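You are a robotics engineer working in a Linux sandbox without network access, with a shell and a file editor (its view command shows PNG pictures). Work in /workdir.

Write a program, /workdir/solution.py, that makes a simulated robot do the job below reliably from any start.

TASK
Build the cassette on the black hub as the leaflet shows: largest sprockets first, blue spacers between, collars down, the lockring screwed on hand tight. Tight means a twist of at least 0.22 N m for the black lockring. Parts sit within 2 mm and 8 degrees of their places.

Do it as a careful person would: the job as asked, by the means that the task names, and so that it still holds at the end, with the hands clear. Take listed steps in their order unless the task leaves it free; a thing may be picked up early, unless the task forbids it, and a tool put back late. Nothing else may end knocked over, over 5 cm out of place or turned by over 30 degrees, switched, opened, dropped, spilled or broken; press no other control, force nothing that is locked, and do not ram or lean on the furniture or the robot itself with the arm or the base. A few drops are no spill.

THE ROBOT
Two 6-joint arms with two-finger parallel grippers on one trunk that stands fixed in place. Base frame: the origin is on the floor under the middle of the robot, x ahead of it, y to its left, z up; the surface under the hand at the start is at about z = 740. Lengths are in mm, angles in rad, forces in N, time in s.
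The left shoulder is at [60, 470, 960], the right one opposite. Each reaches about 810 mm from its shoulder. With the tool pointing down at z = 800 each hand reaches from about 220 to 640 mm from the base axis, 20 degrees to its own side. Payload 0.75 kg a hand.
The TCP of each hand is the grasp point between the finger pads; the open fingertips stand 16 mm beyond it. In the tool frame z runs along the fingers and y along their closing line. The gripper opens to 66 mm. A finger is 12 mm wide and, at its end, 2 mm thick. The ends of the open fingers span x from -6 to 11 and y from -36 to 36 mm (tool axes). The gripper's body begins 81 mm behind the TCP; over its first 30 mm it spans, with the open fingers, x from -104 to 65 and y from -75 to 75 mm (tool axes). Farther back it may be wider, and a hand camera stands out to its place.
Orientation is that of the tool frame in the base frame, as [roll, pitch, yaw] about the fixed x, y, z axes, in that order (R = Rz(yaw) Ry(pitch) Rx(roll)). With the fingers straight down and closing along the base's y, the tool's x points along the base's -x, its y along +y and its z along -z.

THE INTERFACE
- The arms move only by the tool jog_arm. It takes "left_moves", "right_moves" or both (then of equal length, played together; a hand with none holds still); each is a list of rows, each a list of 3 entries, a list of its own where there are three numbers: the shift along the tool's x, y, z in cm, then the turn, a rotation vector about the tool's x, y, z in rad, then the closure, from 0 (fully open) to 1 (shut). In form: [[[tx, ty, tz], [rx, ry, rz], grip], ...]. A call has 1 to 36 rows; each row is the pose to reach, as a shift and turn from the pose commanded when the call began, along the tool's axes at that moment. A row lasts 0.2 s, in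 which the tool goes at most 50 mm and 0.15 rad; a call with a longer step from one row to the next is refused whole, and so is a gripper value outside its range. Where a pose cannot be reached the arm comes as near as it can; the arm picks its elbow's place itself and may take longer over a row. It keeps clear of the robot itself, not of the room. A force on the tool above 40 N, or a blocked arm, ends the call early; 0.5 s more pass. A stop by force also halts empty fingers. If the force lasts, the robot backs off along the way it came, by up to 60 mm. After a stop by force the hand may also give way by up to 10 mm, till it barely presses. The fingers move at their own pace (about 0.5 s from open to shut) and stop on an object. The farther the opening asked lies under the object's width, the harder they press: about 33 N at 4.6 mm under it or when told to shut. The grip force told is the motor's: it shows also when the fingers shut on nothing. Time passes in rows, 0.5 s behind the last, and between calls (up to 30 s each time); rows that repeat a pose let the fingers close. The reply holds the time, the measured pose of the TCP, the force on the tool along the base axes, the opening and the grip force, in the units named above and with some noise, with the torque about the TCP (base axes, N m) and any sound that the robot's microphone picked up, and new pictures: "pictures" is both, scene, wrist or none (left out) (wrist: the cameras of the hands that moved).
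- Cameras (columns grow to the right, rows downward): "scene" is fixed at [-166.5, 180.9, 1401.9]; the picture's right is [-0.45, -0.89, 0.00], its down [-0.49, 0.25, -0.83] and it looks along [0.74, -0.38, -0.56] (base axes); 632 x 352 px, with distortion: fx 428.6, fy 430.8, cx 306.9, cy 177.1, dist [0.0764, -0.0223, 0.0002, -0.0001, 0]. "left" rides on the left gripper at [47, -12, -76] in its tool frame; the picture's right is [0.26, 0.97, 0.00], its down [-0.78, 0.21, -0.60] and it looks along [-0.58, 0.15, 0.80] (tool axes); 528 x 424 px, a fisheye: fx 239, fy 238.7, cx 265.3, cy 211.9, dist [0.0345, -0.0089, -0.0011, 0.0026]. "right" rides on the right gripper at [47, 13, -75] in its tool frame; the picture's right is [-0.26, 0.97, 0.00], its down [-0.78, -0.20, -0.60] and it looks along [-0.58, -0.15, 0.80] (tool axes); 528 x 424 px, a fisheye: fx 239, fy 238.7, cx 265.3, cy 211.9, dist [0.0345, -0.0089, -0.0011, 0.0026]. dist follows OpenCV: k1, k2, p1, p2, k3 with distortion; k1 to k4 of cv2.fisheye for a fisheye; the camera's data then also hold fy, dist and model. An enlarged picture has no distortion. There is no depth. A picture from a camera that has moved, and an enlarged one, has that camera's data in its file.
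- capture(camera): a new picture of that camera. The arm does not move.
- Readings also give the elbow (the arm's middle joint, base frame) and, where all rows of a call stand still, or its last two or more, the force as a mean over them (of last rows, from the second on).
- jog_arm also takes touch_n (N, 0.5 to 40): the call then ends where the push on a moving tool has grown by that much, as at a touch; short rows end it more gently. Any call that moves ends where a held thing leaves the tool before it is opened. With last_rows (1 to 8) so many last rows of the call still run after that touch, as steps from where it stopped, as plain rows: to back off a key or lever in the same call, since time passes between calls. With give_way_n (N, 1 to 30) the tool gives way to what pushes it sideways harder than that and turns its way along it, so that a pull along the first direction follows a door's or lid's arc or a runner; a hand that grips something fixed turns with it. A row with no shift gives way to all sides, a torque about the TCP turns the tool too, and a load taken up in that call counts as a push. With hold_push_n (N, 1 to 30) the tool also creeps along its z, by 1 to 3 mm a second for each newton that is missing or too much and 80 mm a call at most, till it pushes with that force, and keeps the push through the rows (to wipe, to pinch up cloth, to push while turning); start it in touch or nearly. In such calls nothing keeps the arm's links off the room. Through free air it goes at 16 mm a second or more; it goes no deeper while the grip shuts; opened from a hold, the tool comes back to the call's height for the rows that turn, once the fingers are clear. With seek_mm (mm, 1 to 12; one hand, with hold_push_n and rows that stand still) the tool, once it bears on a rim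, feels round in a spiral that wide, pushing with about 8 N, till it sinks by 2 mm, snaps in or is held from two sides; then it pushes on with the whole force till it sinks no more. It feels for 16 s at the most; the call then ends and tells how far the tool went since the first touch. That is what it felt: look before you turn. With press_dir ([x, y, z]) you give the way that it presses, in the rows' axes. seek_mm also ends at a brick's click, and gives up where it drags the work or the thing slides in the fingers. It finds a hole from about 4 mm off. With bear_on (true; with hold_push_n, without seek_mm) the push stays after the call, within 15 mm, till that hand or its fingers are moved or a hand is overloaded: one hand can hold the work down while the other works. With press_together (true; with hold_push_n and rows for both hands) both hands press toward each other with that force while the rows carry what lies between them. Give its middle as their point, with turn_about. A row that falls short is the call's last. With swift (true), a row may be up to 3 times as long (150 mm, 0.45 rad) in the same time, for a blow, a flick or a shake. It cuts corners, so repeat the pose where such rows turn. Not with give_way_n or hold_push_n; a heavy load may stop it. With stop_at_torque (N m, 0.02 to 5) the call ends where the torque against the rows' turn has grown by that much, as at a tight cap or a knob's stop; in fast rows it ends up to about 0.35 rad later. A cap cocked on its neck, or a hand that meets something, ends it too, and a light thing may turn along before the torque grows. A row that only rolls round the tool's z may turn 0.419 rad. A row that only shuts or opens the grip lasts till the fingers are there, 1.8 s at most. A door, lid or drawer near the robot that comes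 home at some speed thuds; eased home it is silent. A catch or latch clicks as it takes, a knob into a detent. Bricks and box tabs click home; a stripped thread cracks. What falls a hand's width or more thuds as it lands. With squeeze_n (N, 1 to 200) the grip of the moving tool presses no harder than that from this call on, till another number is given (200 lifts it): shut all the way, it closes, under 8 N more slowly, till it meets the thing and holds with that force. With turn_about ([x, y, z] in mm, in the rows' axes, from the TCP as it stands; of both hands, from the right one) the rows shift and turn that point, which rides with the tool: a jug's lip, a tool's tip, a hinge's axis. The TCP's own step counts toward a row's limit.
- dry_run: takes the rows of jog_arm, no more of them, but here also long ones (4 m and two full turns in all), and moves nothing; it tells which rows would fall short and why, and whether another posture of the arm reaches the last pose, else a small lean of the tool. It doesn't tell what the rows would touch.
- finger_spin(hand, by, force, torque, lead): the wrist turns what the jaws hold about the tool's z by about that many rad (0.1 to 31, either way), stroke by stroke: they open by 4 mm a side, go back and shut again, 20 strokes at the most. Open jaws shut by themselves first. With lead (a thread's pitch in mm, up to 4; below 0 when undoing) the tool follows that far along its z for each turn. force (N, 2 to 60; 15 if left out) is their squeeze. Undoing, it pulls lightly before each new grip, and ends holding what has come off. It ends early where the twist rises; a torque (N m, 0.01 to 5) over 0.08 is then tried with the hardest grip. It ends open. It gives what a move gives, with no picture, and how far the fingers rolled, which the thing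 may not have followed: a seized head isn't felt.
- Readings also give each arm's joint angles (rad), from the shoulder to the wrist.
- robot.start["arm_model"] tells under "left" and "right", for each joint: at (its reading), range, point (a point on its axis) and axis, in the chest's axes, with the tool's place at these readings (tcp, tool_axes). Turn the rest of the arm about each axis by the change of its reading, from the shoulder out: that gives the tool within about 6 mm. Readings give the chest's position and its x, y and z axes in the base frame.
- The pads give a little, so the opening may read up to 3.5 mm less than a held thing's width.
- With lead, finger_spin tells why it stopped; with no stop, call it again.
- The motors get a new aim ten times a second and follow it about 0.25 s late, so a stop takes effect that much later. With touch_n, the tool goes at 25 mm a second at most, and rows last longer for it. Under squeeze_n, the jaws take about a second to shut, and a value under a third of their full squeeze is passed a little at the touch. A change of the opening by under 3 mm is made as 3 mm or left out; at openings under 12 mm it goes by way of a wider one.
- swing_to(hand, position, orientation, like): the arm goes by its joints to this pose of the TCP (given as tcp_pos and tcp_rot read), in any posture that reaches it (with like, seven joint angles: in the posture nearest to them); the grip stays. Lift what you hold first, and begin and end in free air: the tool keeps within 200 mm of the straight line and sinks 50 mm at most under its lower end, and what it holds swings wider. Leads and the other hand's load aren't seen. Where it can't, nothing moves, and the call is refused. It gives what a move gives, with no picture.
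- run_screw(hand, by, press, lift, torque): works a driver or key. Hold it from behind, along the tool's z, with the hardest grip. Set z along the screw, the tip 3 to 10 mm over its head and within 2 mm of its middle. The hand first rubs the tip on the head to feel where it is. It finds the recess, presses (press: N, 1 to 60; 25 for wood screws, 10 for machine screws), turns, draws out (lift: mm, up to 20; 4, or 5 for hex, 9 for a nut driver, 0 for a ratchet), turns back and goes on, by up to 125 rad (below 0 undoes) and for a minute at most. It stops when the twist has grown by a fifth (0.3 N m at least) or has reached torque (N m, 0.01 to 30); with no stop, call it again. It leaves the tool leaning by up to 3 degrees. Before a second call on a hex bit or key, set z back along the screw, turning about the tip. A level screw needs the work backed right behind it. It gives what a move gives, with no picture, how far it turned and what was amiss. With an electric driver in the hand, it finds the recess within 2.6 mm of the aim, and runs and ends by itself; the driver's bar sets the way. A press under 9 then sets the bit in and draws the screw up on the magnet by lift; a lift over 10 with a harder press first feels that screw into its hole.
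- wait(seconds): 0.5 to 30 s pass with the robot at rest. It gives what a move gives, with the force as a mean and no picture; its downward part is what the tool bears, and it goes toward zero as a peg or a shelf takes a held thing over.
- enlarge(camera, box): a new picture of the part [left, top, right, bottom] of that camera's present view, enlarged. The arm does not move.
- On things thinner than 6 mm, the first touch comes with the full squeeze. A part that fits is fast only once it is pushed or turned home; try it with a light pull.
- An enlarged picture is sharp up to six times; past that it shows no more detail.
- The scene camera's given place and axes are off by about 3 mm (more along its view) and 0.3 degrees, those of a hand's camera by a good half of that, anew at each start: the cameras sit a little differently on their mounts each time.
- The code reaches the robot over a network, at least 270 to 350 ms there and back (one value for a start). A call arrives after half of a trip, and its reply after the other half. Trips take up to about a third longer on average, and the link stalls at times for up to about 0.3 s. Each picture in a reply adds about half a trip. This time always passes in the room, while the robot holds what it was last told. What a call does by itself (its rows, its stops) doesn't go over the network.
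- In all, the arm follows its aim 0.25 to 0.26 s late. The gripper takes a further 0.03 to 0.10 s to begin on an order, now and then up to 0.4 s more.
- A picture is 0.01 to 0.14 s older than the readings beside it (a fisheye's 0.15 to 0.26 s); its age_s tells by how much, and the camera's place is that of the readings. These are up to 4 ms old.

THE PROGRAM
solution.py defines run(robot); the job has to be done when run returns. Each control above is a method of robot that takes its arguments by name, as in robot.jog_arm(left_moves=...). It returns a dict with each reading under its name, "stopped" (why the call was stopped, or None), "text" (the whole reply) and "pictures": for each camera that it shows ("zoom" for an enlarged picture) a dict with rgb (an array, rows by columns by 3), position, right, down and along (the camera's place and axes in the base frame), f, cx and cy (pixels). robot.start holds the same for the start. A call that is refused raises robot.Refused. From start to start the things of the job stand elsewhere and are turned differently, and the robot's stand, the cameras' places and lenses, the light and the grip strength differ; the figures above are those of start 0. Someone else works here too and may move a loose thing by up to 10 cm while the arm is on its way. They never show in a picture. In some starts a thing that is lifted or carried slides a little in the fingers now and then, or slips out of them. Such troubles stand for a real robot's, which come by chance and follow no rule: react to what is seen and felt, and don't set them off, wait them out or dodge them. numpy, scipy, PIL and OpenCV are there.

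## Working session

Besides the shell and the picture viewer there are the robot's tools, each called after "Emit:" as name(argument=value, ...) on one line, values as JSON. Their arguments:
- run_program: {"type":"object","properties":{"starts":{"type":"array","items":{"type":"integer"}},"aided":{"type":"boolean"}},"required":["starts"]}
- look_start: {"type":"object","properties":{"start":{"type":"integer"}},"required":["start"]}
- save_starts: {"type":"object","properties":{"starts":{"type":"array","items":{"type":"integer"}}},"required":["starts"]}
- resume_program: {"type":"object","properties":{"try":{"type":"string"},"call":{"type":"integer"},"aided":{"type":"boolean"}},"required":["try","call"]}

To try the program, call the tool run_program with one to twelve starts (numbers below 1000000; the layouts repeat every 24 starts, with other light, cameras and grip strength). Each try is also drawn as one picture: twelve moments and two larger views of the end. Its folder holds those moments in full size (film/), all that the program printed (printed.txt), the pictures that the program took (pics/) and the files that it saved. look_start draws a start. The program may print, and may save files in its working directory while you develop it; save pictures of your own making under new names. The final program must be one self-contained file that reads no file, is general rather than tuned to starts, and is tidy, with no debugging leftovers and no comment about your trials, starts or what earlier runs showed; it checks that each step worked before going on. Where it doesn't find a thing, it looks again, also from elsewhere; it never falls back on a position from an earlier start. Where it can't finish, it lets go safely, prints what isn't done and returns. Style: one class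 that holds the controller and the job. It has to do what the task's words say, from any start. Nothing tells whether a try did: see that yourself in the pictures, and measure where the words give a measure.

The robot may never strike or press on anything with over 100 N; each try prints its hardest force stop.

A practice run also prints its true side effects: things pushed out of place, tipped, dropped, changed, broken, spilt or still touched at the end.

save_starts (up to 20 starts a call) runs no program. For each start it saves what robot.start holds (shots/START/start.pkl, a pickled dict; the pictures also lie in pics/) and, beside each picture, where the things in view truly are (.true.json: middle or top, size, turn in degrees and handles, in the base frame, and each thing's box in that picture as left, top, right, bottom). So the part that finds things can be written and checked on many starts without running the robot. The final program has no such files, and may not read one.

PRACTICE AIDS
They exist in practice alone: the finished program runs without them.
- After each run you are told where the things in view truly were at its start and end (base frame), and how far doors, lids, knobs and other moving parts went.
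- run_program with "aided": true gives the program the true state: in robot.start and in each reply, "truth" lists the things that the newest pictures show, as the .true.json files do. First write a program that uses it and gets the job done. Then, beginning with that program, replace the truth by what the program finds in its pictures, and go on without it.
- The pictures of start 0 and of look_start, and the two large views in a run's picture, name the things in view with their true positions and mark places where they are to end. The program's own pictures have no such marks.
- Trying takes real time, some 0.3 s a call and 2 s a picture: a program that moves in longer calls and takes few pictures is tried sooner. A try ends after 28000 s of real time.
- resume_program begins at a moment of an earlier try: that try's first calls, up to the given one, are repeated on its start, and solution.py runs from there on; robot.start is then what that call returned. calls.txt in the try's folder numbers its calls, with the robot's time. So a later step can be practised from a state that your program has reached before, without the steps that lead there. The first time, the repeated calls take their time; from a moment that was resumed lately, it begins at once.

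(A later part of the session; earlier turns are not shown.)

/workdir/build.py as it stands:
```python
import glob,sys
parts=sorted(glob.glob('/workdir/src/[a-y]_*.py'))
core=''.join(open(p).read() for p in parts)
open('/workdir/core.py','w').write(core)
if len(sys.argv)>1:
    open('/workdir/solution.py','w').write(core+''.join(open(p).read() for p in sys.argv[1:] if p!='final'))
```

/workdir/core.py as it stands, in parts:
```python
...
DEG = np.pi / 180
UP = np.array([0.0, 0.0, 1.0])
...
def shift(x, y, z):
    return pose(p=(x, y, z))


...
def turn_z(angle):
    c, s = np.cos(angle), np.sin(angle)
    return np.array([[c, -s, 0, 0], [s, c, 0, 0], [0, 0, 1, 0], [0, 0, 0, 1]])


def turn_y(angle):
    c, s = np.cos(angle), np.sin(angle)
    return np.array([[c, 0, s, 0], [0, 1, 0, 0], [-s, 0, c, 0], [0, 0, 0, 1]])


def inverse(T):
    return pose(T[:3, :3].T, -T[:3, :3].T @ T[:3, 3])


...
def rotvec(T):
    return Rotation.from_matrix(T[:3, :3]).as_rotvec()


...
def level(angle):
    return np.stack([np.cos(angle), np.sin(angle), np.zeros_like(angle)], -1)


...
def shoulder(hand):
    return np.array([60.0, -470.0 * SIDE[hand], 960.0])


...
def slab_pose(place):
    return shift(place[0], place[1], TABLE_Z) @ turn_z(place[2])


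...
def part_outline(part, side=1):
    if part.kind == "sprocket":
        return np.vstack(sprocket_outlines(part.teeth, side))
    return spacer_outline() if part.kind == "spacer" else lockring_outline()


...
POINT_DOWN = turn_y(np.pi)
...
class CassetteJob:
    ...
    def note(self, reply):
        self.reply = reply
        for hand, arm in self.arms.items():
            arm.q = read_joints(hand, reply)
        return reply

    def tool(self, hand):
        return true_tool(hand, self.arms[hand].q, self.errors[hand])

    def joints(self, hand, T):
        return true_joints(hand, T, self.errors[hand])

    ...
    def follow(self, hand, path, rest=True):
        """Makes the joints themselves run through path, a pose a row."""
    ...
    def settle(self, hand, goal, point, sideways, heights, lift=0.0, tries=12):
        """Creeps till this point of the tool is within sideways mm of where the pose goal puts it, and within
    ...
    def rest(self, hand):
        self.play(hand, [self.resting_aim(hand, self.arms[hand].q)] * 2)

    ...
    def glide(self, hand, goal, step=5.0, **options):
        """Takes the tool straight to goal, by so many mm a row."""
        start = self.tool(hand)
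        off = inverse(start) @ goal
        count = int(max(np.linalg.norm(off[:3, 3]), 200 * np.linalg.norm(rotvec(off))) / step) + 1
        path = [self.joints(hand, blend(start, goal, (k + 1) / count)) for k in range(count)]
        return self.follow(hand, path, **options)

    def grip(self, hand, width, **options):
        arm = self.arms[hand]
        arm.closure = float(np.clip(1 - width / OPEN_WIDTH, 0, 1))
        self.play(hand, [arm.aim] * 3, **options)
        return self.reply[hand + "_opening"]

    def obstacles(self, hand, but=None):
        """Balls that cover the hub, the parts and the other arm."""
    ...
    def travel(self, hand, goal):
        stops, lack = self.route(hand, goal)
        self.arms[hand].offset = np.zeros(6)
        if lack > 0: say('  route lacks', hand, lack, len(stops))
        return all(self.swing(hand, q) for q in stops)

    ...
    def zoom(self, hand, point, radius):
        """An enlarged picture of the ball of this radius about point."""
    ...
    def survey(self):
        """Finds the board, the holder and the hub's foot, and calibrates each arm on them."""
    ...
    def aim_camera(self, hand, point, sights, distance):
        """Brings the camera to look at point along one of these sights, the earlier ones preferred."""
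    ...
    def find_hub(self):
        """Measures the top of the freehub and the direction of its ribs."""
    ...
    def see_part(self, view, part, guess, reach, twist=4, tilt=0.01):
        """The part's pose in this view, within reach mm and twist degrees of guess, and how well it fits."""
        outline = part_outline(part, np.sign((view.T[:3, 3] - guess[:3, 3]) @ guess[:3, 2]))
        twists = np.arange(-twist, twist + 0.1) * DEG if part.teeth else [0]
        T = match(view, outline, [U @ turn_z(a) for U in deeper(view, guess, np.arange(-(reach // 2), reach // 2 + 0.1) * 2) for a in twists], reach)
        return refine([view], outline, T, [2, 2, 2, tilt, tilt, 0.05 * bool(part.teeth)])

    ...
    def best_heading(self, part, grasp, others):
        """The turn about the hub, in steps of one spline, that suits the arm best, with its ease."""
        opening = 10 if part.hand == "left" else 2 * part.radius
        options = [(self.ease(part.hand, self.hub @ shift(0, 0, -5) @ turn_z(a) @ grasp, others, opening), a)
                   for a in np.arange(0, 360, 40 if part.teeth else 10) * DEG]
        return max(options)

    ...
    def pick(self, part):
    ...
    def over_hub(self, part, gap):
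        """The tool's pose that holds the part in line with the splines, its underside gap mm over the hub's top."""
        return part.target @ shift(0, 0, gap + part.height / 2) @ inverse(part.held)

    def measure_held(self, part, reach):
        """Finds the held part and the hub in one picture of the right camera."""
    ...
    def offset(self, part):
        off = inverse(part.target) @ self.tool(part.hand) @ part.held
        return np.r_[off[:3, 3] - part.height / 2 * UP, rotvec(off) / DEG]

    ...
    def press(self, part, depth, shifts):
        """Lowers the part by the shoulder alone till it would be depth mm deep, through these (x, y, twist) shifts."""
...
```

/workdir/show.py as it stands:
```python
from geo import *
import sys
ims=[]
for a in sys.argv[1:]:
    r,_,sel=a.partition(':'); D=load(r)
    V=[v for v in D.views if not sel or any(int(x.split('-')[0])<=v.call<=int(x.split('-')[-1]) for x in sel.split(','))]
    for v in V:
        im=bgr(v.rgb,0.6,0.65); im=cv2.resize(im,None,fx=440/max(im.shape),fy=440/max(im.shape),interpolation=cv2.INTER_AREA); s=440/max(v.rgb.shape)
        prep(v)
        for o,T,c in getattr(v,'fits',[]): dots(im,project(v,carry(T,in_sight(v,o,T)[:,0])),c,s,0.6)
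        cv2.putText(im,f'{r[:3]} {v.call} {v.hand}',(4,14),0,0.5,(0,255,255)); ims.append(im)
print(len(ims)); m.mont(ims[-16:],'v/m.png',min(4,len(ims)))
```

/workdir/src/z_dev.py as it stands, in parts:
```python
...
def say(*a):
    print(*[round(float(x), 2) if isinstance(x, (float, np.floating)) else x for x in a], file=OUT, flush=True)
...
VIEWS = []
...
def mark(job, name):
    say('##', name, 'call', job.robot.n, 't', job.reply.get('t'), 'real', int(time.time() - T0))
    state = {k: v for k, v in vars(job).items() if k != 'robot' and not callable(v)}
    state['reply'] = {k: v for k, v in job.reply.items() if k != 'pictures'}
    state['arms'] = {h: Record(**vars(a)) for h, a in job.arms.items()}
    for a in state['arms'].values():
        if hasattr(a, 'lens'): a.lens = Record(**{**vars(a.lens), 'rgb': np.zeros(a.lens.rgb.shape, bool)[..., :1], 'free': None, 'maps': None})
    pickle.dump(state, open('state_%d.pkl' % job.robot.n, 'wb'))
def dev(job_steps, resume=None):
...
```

View /workdir/v/m.png

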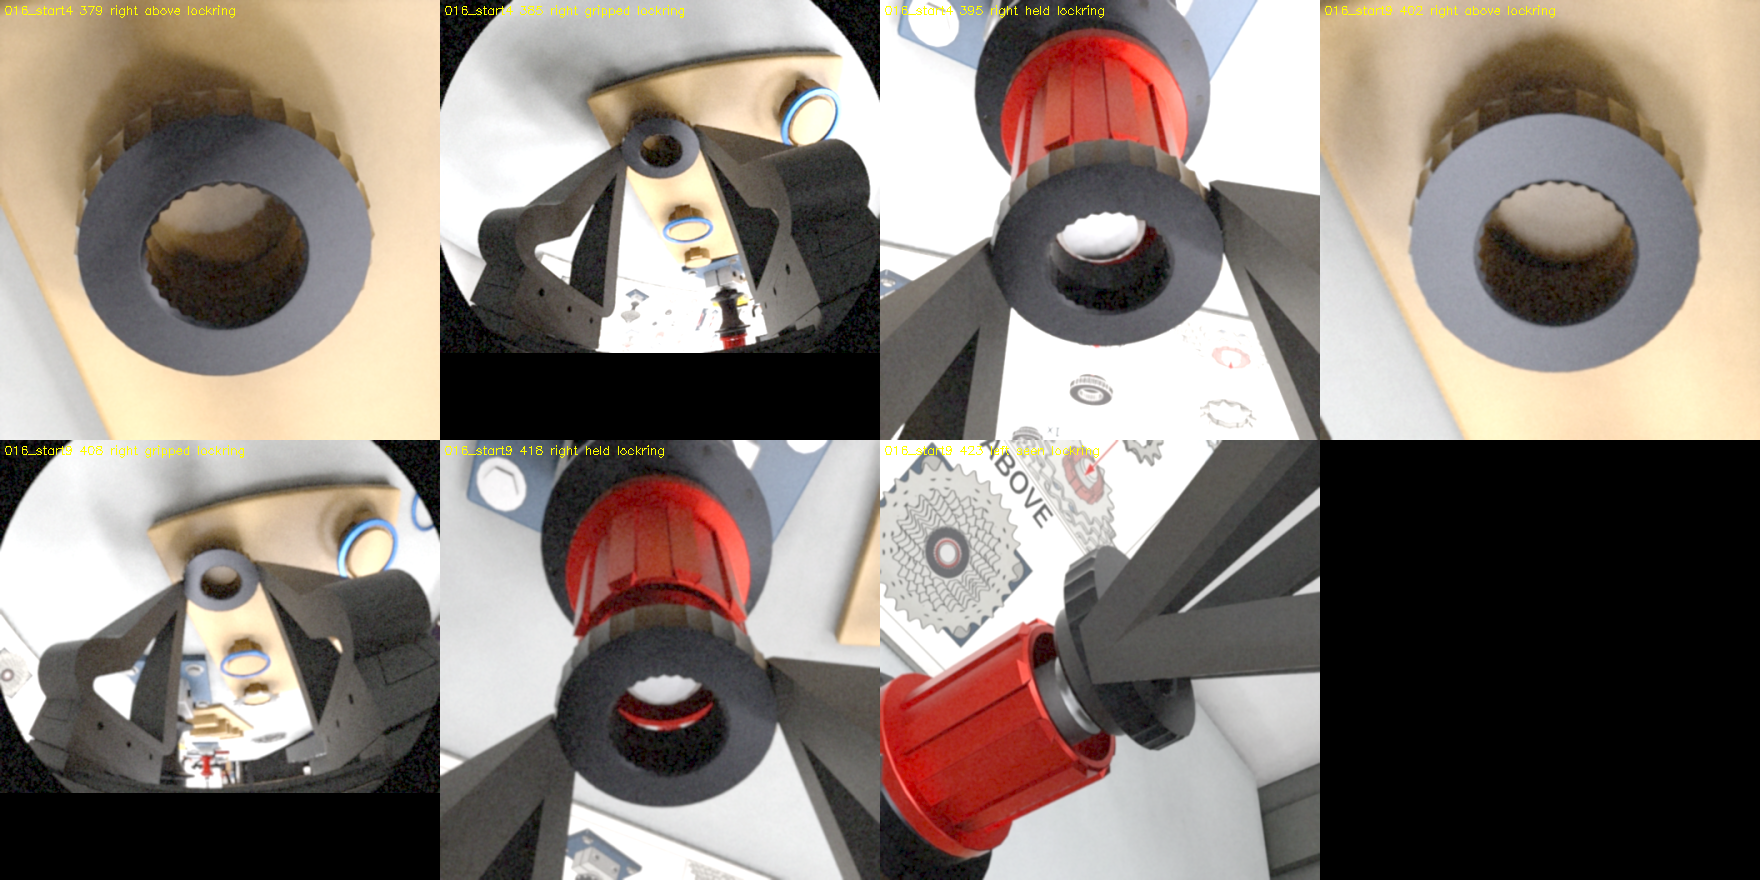

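```bash
cd /workdir && cat > x7.py <<'E'
def steps(j):
    j.survey(); j.find_hub()
    for p in j.parts: p.pose = slab_pose(j.places[p.slab]) @ p.home
    part = j.parts[-1]; hand = 'right'
    j.pick(part)
    others = j.obstacles(hand)
    part.heading = j.best_heading(part, inverse(part.held), others[np.linalg.norm(others[:, :2] - j.hub[:2, 3], axis=1) > 65])[1]
    part.target = j.hub @ turn_z(part.heading)
    j.travel(hand, j.joints(hand, j.over_hub(part, 30)))
    j.measure_held(part, 8)
    j.glide(hand, j.over_hub(part, 7), 2)
    ok = j.settle(hand, j.over_hub(part, -0.5), part.held[:3, 3], 0.3, (0.5, 6), 3, 20)
    say('  lined', ok, j.offset(part))
    j.press(part, 7, [(0, 0, 0)] * 10)
    j.press(part, 9, [(0, 0, 0)] * 6)
    j.zoom(hand, j.hub[:3, 3], 32)
    j.rest(hand); j.grip(hand, 52)
    j.arms[hand].load = None
    say('released', j.offset(part))
    j.zoom(hand, j.hub[:3, 3], 32)
    mark(j, 'set')
    out = np.arctan2(*(j.hub[:3, 3] - shoulder(hand))[1::-1])
    def side_look():
        view = j.zoom('left', j.hub[:3, 3] + 3 * UP, 32)
    j.aim_camera('left', j.hub[:3, 3] + 5 * UP, [level(np.arctan2(*(j.hub[:3, 3] - shoulder('left'))[1::-1]) + a * DEG) - 0.25 * UP for a in (0, 30, -30)], 190)
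    side_look()
    def at(z, roll, tilt=4): return shift(*(j.hub[:3, 3] + z * UP)) @ turn_z(out) @ POINT_DOWN @ turn_y(-tilt * DEG) @ turn_z(roll) @ shift(-2, 0, -12)
    for t in (0, 2, 3, 4, 6): q = j.joints(hand, at(8, 0, t)); say(t, None if q is None else q / DEG)
    j.glide(hand, shift(0, 0, 12) @ j.tool(hand), 4)
    j.glide(hand, at(20, 0), 4)
    j.glide(hand, at(8, 0), 3)
    j.settle(hand, at(8, 0), (0, 0, 12), 0.6, (-1, 1)); j.rest(hand)
    side_look(); mark(j, 'around')
    for k in range(5):
        r = j.note(j.robot.finger_spin(hand=hand, by=12.0, force=15, torque=0.4, lead=1.06))
        say(r['text']); say('tool', (inverse(j.hub) @ j.tool(hand))[:3, 3], j.arms[hand].q / DEG)
        side_look()
run = dev(steps)
E
python3 build.py src/z_dev.py x7.py
```

```text
(no output)
```

Emit:
run_program(starts=[1])

```text
start 1: the program ran to its end; ended at 253 s after 104 calls; force stops 0; side effects: none; picture: runs/025_start1/film.png
truly, at the start (base frame, mm): sprocket cluster middle [441.0, 16.0, 812.0], turned 62.0 degrees; blue spacer middle [418.0, -252.0, 763.0], turned -86.0 degrees; twenty-one-tooth sprocket middle [477.0, 89.0, 794.0], turned -28.0 degrees; blue spacer middle [429.0, -421.0, 763.0], turned -86.0 degrees; nineteen-tooth sprocket middle [421.0, -17.0, 790.0], turned -28.0 degrees; blue spacer middle [507.0, -331.0, 763.0], turned -86.0 degrees; seventeen-tooth sprocket middle [497.0, 124.0, 786.0], turned -28.0 degrees; fifteen-tooth sprocket middle [461.0, 53.0, 782.0], turned -118.0 degrees; thirteen-tooth sprocket middle [501.0, -246.0, 764.0], turned -86.0 degrees; eleven-tooth sprocket middle [423.0, -337.0, 764.0], turned -86.0 degrees; black lockring middle [513.0, -416.0, 757.0], turned -86.0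 degrees; sprocket holder middle [460.0, 52.0, 759.0], turned -118.0 degrees; peg board middle [465.0, -334.0, 752.0], turned -86.0 degrees
truly, at the end (base frame, mm): sprocket cluster middle [441.0, 16.0, 812.0], turned 62.0 degrees; blue spacer middle [418.0, -252.0, 763.0], turned -86.0 degrees; twenty-one-tooth sprocket middle [477.0, 89.0, 794.0], turned -28.0 degrees; blue spacer middle [429.0, -421.0, 763.0], turned -86.0 degrees; nineteen-tooth sprocket middle [421.0, -17.0, 790.0], turned -28.0 degrees; blue spacer middle [507.0, -331.0, 763.0], turned -86.0 degrees; seventeen-tooth sprocket middle [497.0, 124.0, 786.0], turned -28.0 degrees; fifteen-tooth sprocket middle [461.0, 53.0, 782.0], turned -118.0 degrees; thirteen-tooth sprocket middle [501.0, -246.0, 764.0], turned -86.0 degrees; eleven-tooth sprocket middle [423.0, -337.0, 764.0], turned -86.0 degrees; black lockring middle [510.0, -105.0, 902.0], turned 94.0 degrees; cassette leaflet middle [709.0, -112.0, 873.0], turned -81.0 degrees; sprocket holder middle [460.0, 52.0, 759.0], turned -118.0 degrees; peg board middle [465.0, -334.0, 752.0], turned -86.0 degrees
```

```bash
cd /workdir && cat runs/025*/dev.txt | cut -c1-900; cat runs/025*/printed.txt | tail; python3 show.py 025_start1:38-200
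```

```text
hub [513.21 -99.32 894.96] [  0.     0.   -89.44] 0.76
grasp (np.float64(0.6317229491005497), 8)
above [-1.05  0.22  0.64] [ 0.01 -0.09 -0.  ] 0.74
gripped 37.8 26.8 [ 0.12 -0.4  -0.66]
  held [-0.28 -0.39  0.11] [-0.15  0.07 -0.  ] 0.57 hub [-0.35  1.05 -0.17] 0.73 off [ 0.53  1.56 30.17] [-0.11 -0.12 -0.18]
  lined True [-0.2  -0.06  2.52  0.08  0.24  0.22]
  pressed 7 [ 0.17 -0.53 -2.52 -0.2  -0.19  0.27] [4.8, 3.8, 3.9] 37.8
  pressed 9 [ 0.2  -0.47 -2.46 -0.11 -0.22  0.2 ] [-6.4, -5.8, -2.2] 37.8
released [ 0.67  0.03 -2.53  0.04 -0.36  0.15]
## set call 75 t 158.2 real 118
0 None
2 [40.62 57.31 24.91 -5.19 97.19  2.81]
3 [40.63 54.77 29.87 -5.19 93.77  2.83]
4 [40.63 52.77 33.77 -5.19 90.88  2.85]
6 [40.63 49.53 40.04 -5.21 85.84  2.88]
## around call 94 t 188.5 real 137
call 95 finger_spin STOP the force on the tool changed by as much as was asked; the commanded pose is now the measured one []
t: 239.0
left_tcp_pos: [414.9, -72.9, 959.2]
left_tcp_rot: [2.742, 1.042, 2.264]
left_ft_force: [1.8, -4.2, 0.8]
left_moment: [0.02, 0.04, 0.06]
left_opening: 65.9
left_gripper_force: 0.1
left_joint angles: [1.18, 0.654, 0.0, 1.292, -1.257, 0.695, 1.361]
left_elbow: [146.9, 258.1, 1162.0]
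right_tcp_pos: [508.5, -104.9, 955.8]
right_tcp_rot: [-3.094, 0.083, -3.028]
right_ft_force: [-6.4, -4.8, -4.0]
right_moment: [0.12, -0.23, 0.0]
right_opening: 65.9
right_gripper_force: 0.1
right_joint angles: [0.712, 0.934, 0.0, 0.422, -0.087, 1.744, 0.585]
right_elbow: [268.9, -289.0, 1091.0]
chest position: [-0.0, -0.1, 959.9]
chest axes: [[1.0, 0.0, 0.0], [0.0, 1.0, 0.0], [0.0, 0.0, 1.0]]
stopped: the force on the tool changed by as much as was asked; the commanded pose is now the measured one
fingers rolled: 2.653
strokes: 4
tool [ 0.85 -5.04 62.36] [40.84 53.51 24.16 -5.   99.9  33.5 ]
call 97 finger_spin STOP the jaws are shut, and hold nothing []
t: 244.1
left_tcp_pos: [414.8, -72.7, 958.7]
left_tcp_rot: [2.74, 1.04, 2.264]
left_ft_force: [1.3, -3.1, 1.0]
left_mean force: [1.07, -2.81, 0.48]
left_moment: [0.02, 0.02, 0.07]
left_opening: 65.9
left_gripper_force: 0.1
left_joint angles: [1.18, 0.653, 0.0, 1.293, -1.257, 0.695, 1.361]
left_elbow: [146.9, 258.1, 1162.0]
right_tcp_pos: [509.1, -105.2, 954.9]
right_tcp_rot: [-3.095, 0.087, -3.028]
right_ft_force: [9.2, 7.3, 2.8]
right_mean force: [9.46, 7.93, 2.96]
right_moment: [-0.08, 0.15, 0.0]
right_opening: 0.0
right_gripper_force: 0.1
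right_joint angles: [0.712, 0.925, 0.0, 0.442, -0.089, 1.73, 0.585]
right_elbow: [268.1, -290.0, 1092.9]
chest position: [-0.0, -0.1, 959.9]
chest axes: [[1.0, 0.0, 0.0], [0.0, 1.0, 0.0], [0.0, 0.0, 1.0]]
fingers rolled: 0.0
strokes: 0
stopped: the jaws are shut, and hold nothing
tool [ 1.1  -4.47 61.5 ] [40.81 53.02 25.3  -5.08 99.05 33.51]
call 99 finger_spin STOP the jaws are shut, and hold nothing []
t: 246.9
left_tcp_pos: [414.9, -72.8, 958.6]
left_tcp_rot: [2.74, 1.04, 2.262]
left_ft_force: [1.1, -2.2, 0.7]
left_mean force: [0.82, -2.16, 0.01]
left_moment: [0.02, 0.04, 0.07]
left_opening: 65.9
left_gripper_force: 0.1
left_joint angles: [1.18, 0.653, 0.0, 1.293, -1.257, 0.695, 1.361]
left_elbow: [146.9, 258.1, 1162.0]
right_tcp_pos: [509.0, -105.2, 954.8]
right_tcp_rot: [-3.095, 0.087, -3.028]
right_ft_force: [7.1, 7.1, 1.5]
right_mean force: [7.71, 6.5, 2.2]
right_moment: [-0.04, 0.15, 0.01]
right_opening: 0.0
right_gripper_force: 0.0
right_joint angles: [0.712, 0.925, 0.0, 0.443, -0.089, 1.73, 0.585]
right_elbow: [268.1, -290.0, 1092.9]
chest position: [-0.0, -0.1, 959.9]
chest axes: [[1.0, 0.0, 0.0], [0.0, 1.0, 0.0], [0.0, 0.0, 1.0]]
fingers rolled: 0.0
strokes: 0
stopped: the jaws are shut, and hold nothing
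tool [ 1.14 -4.56 61.39] [40.82 53.01 25.34 -5.08 99.05 33.51]
call 101 finger_spin STOP the jaws are shut, and hold nothing []
t: 249.7
left_tcp_pos: [414.9, -72.7, 958.5]
left_tcp_rot: [2.74, 1.04, 2.262]
left_ft_force: [1.8, -1.9, -0.2]
left_mean force: [0.55, -1.72, 0.09]
left_moment: [0.06, 0.03, 0.06]
left_opening: 65.9
left_gripper_force: 0.0
left_joint angles: [1.18, 0.653, 0.0, 1.295, -1.257, 0.695, 1.361]
left_elbow: [146.9, 258.1, 1162.0]
right_tcp_pos: [508.9, -105.2, 954.8]
right_tcp_rot: [-3.095, 0.087, -3.028]
right_ft_force: [6.1, 5.9, 1.4]
right_mean force: [6.46, 5.51, 1.4]
right_moment: [-0.05, 0.15, 0.02]
right_opening: 0.0
right_gripper_force: 0.0
right_joint angles: [0.712, 0.925, 0.0, 0.443, -0.089, 1.728, 0.585]
right_elbow: [268.1, -290.0, 1092.9]
chest position: [-0.0, -0.1, 959.9]
chest axes: [[1.0, 0.0, 0.0], [0.0, 1.0, 0.0], [0.0, 0.0, 1.0]]
fingers rolled: 0.0
strokes: 0
stopped: the jaws are shut, and hold nothing
tool [ 1.   -4.55 61.38] [40.83 52.99 25.38 -5.08 99.   33.52]
call 103 finger_spin STOP the jaws are shut, and hold nothing []
t: 252.4
left_tcp_pos: [414.9, -72.7, 958.5]
left_tcp_rot: [2.74, 1.04, 2.262]
left_ft_force: [0.8, -1.4, -0.6]
left_mean force: [0.49, -1.58, 0.11]
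left_moment: [0.03, 0.02, 0.06]
left_opening: 65.9
left_gripper_force: 0.1
left_joint angles: [1.18, 0.653, 0.0, 1.295, -1.257, 0.695, 1.361]
left_elbow: [146.9, 258.1, 1162.0]
right_tcp_pos: [508.9, -105.2, 954.9]
right_tcp_rot: [-3.095, 0.087, -3.028]
right_ft_force: [5.4, 4.4, 0.4]
right_mean force: [5.52, 4.56, 1.0]
right_moment: [-0.04, 0.11, 0.02]
right_opening: 0.0
right_gripper_force: 0.1
right_joint angles: [0.712, 0.923, 0.0, 0.445, -0.089, 1.728, 0.585]
right_elbow: [268.1, -290.0, 1092.9]
chest position: [-0.0, -0.1, 959.9]
chest axes: [[1.0, 0.0, 0.0], [0.0, 1.0, 0.0], [0.0, 0.0, 1.0]]
fingers rolled: 0.0
strokes: 0
stopped: the jaws are shut, and hold nothing
tool [ 1.08 -4.64 61.53] [40.83 52.92 25.49 -5.08 98.96 33.52]
12
```

View /workdir/v/m.png

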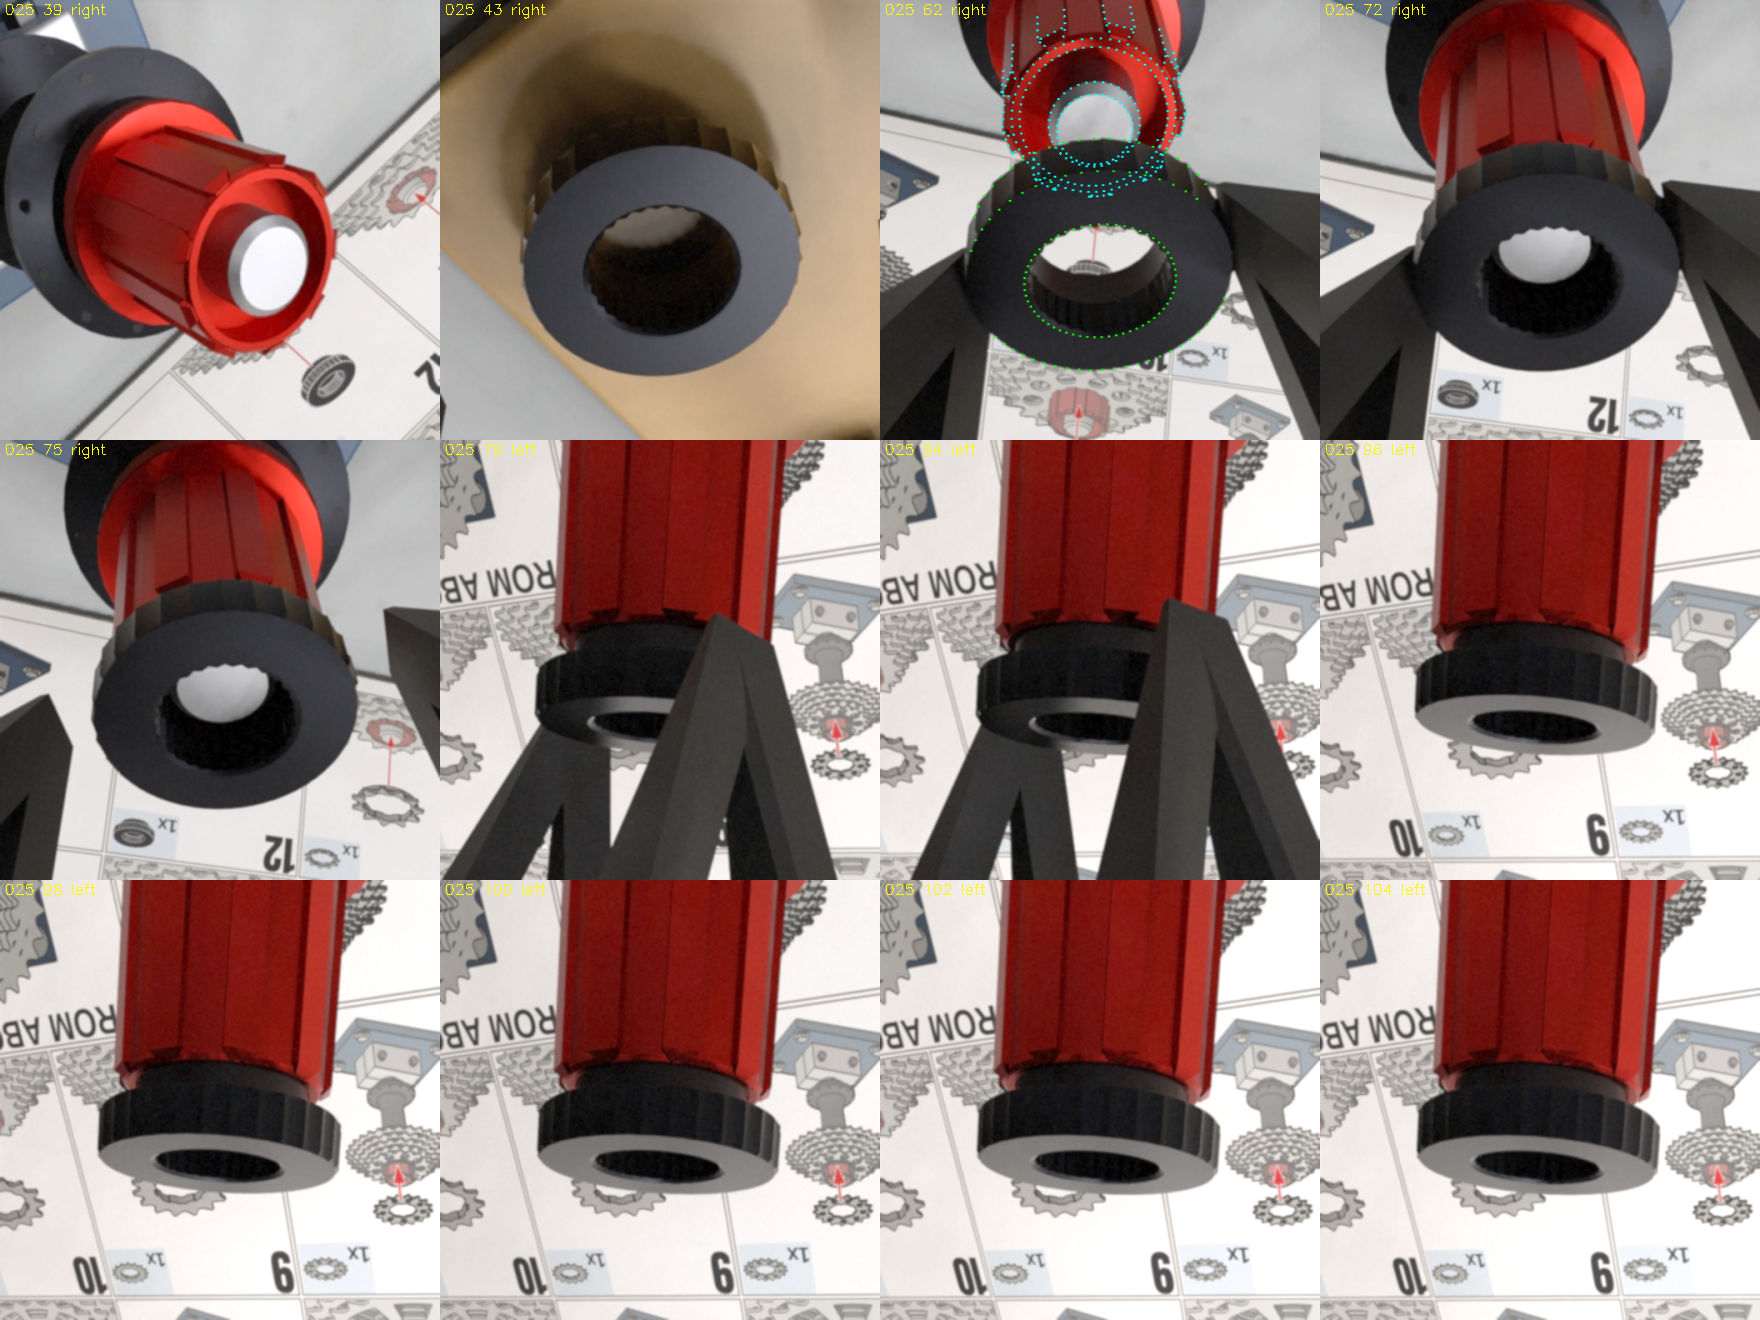

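```bash
cd /workdir && cat > x7.py <<'E'
def steps(j):
    part = j.parts[-1]; hand = 'right'; arm = j.arms[hand]
    out = np.arctan2(*(j.hub[:3, 3] - shoulder(hand))[1::-1])
    def side_look():
        view = j.zoom('left', j.hub[:3, 3] + 3 * UP, 32)
    j.aim_camera('left', j.hub[:3, 3] + 5 * UP, [level(np.arctan2(*(j.hub[:3, 3] - shoulder('left'))[1::-1]) + a * DEG) - 0.25 * UP for a in (0, 30, -30)], 190)
    side_look()
    def see():
        view = j.zoom(hand, ring[:3, 3], 28)
        T, share = j.see_part(view, part, ring, 4, tilt=0.01)
        say('ring', (inverse(part.target) @ T)[:3, 3], rotvec(inverse(part.target) @ T) / DEG, share, j.arms[hand].q / DEG)
        VIEWS[-1].update(fits=[(part_outline(part), T, (0, 255, 0))])
        return T
    ring = j.tool(hand) @ part.held
    ring = see()
    def at(a, dz=0): return shift(*(ring[:3, 3] + dz * UP)) @ turn_z(out + a * DEG) @ POINT_DOWN @ turn_y(-14 * DEG) @ shift(-2, 0, -18.5)
    def twist():
        r = j.reply; T = j.tool(hand)
        return -(np.array(r['right_moment']) + np.cross(T[:3, 3] - ring[:3, 3], r['right_ft_force']) / 1000)[2], np.array(r['right_moment']) @ T[:3, 2]
    def sweep(a, b, step, dz=0, rest=True):
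        j.follow(hand, [j.joints(hand, at(x, dz)) for x in np.linspace(a, b, int(abs(a - b) / step) + 1)[1:]], rest=rest)
    j.glide(hand, at(0), 3)
    sweep(0, 55, 7)
    for k in range(18):
        if k % 3 == 0: ring = see()
        say('start', (inverse(at(55)) @ j.tool(hand))[:3, 3], twist())
        j.grip(hand, 0, squeeze_n=20); say('grip', j.reply['right_opening'], j.reply['right_gripper_force'], twist(), j.reply['right_ft_force'])
        tight = False
        for a in range(55, -55, -22):
            sweep(a, a - 22, 5, -1.5, False); say('   ', a - 22, np.array(twist()), j.reply['right_ft_force'], (inverse(at(a - 22)) @ j.tool(hand))[:3, 3], (arm.aim - arm.q) / DEG, j.reply['right_opening'], j.reply.get('heard'))
            if abs(twist()[1]) > 0.45: tight = True; break
        j.rest(hand); j.grip(hand, 50)
        if k % 3 == 0: side_look()
        sweep(a - 22, 55, 7)
        if tight: break
    ring = see(); side_look()
run = dev(steps, ('025_start1', 75))
E
python3 build.py src/z_dev.py x7.py
```

```text
(no output)
```

Emit:
resume_program(try="025_start1", call=75)

```text
start 1: the program ran to its end; ended at 537 s after 201 calls; force stops 0; side effects: none; picture: runs/026_start1/film.png
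truly, at the start (base frame, mm): sprocket cluster middle [441.0, 16.0, 812.0], turned 62.0 degrees; blue spacer middle [418.0, -252.0, 763.0], turned -86.0 degrees; twenty-one-tooth sprocket middle [477.0, 89.0, 794.0], turned -28.0 degrees; blue spacer middle [429.0, -421.0, 763.0], turned -86.0 degrees; nineteen-tooth sprocket middle [421.0, -17.0, 790.0], turned -28.0 degrees; blue spacer middle [507.0, -331.0, 763.0], turned -86.0 degrees; seventeen-tooth sprocket middle [497.0, 124.0, 786.0], turned -28.0 degrees; fifteen-tooth sprocket middle [461.0, 53.0, 782.0], turned -118.0 degrees; thirteen-tooth sprocket middle [501.0, -246.0, 764.0], turned -86.0 degrees; eleven-tooth sprocket middle [423.0, -337.0, 764.0], turned -86.0 degrees; black lockring middle [513.0, -416.0, 757.0], turned -86.0 degrees; sprocket holder middle [460.0, 52.0, 759.0], turned -118.0 degrees; peg board middle [465.0, -334.0, 752.0], turned -86.0 degrees
truly, at the end (base frame, mm): sprocket cluster middle [441.0, 16.0, 812.0], turned 62.0 degrees; blue spacer middle [418.0, -252.0, 763.0], turned -86.0 degrees; twenty-one-tooth sprocket middle [477.0, 89.0, 794.0], turned -28.0 degrees; blue spacer middle [429.0, -421.0, 763.0], turned -86.0 degrees; nineteen-tooth sprocket middle [421.0, -17.0, 790.0], turned -28.0 degrees; blue spacer middle [507.0, -331.0, 763.0], turned -86.0 degrees; seventeen-tooth sprocket middle [497.0, 124.0, 786.0], turned -28.0 degrees; fifteen-tooth sprocket middle [461.0, 53.0, 782.0], turned -118.0 degrees; thirteen-tooth sprocket middle [501.0, -246.0, 764.0], turned -86.0 degrees; eleven-tooth sprocket middle [423.0, -337.0, 764.0], turned -86.0 degrees; black lockring middle [510.0, -105.0, 899.0], turned -131.0 degrees; cassette leaflet middle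 [709.0, -112.0, 873.0], turned -81.0 degrees; sprocket holder middle [460.0, 52.0, 759.0], turned -118.0 degrees; peg board middle [465.0, -334.0, 752.0], turned -86.0 degrees; yellow scrap tray middle [620.0, 290.0, 755.0], turned -90.0 degrees
```

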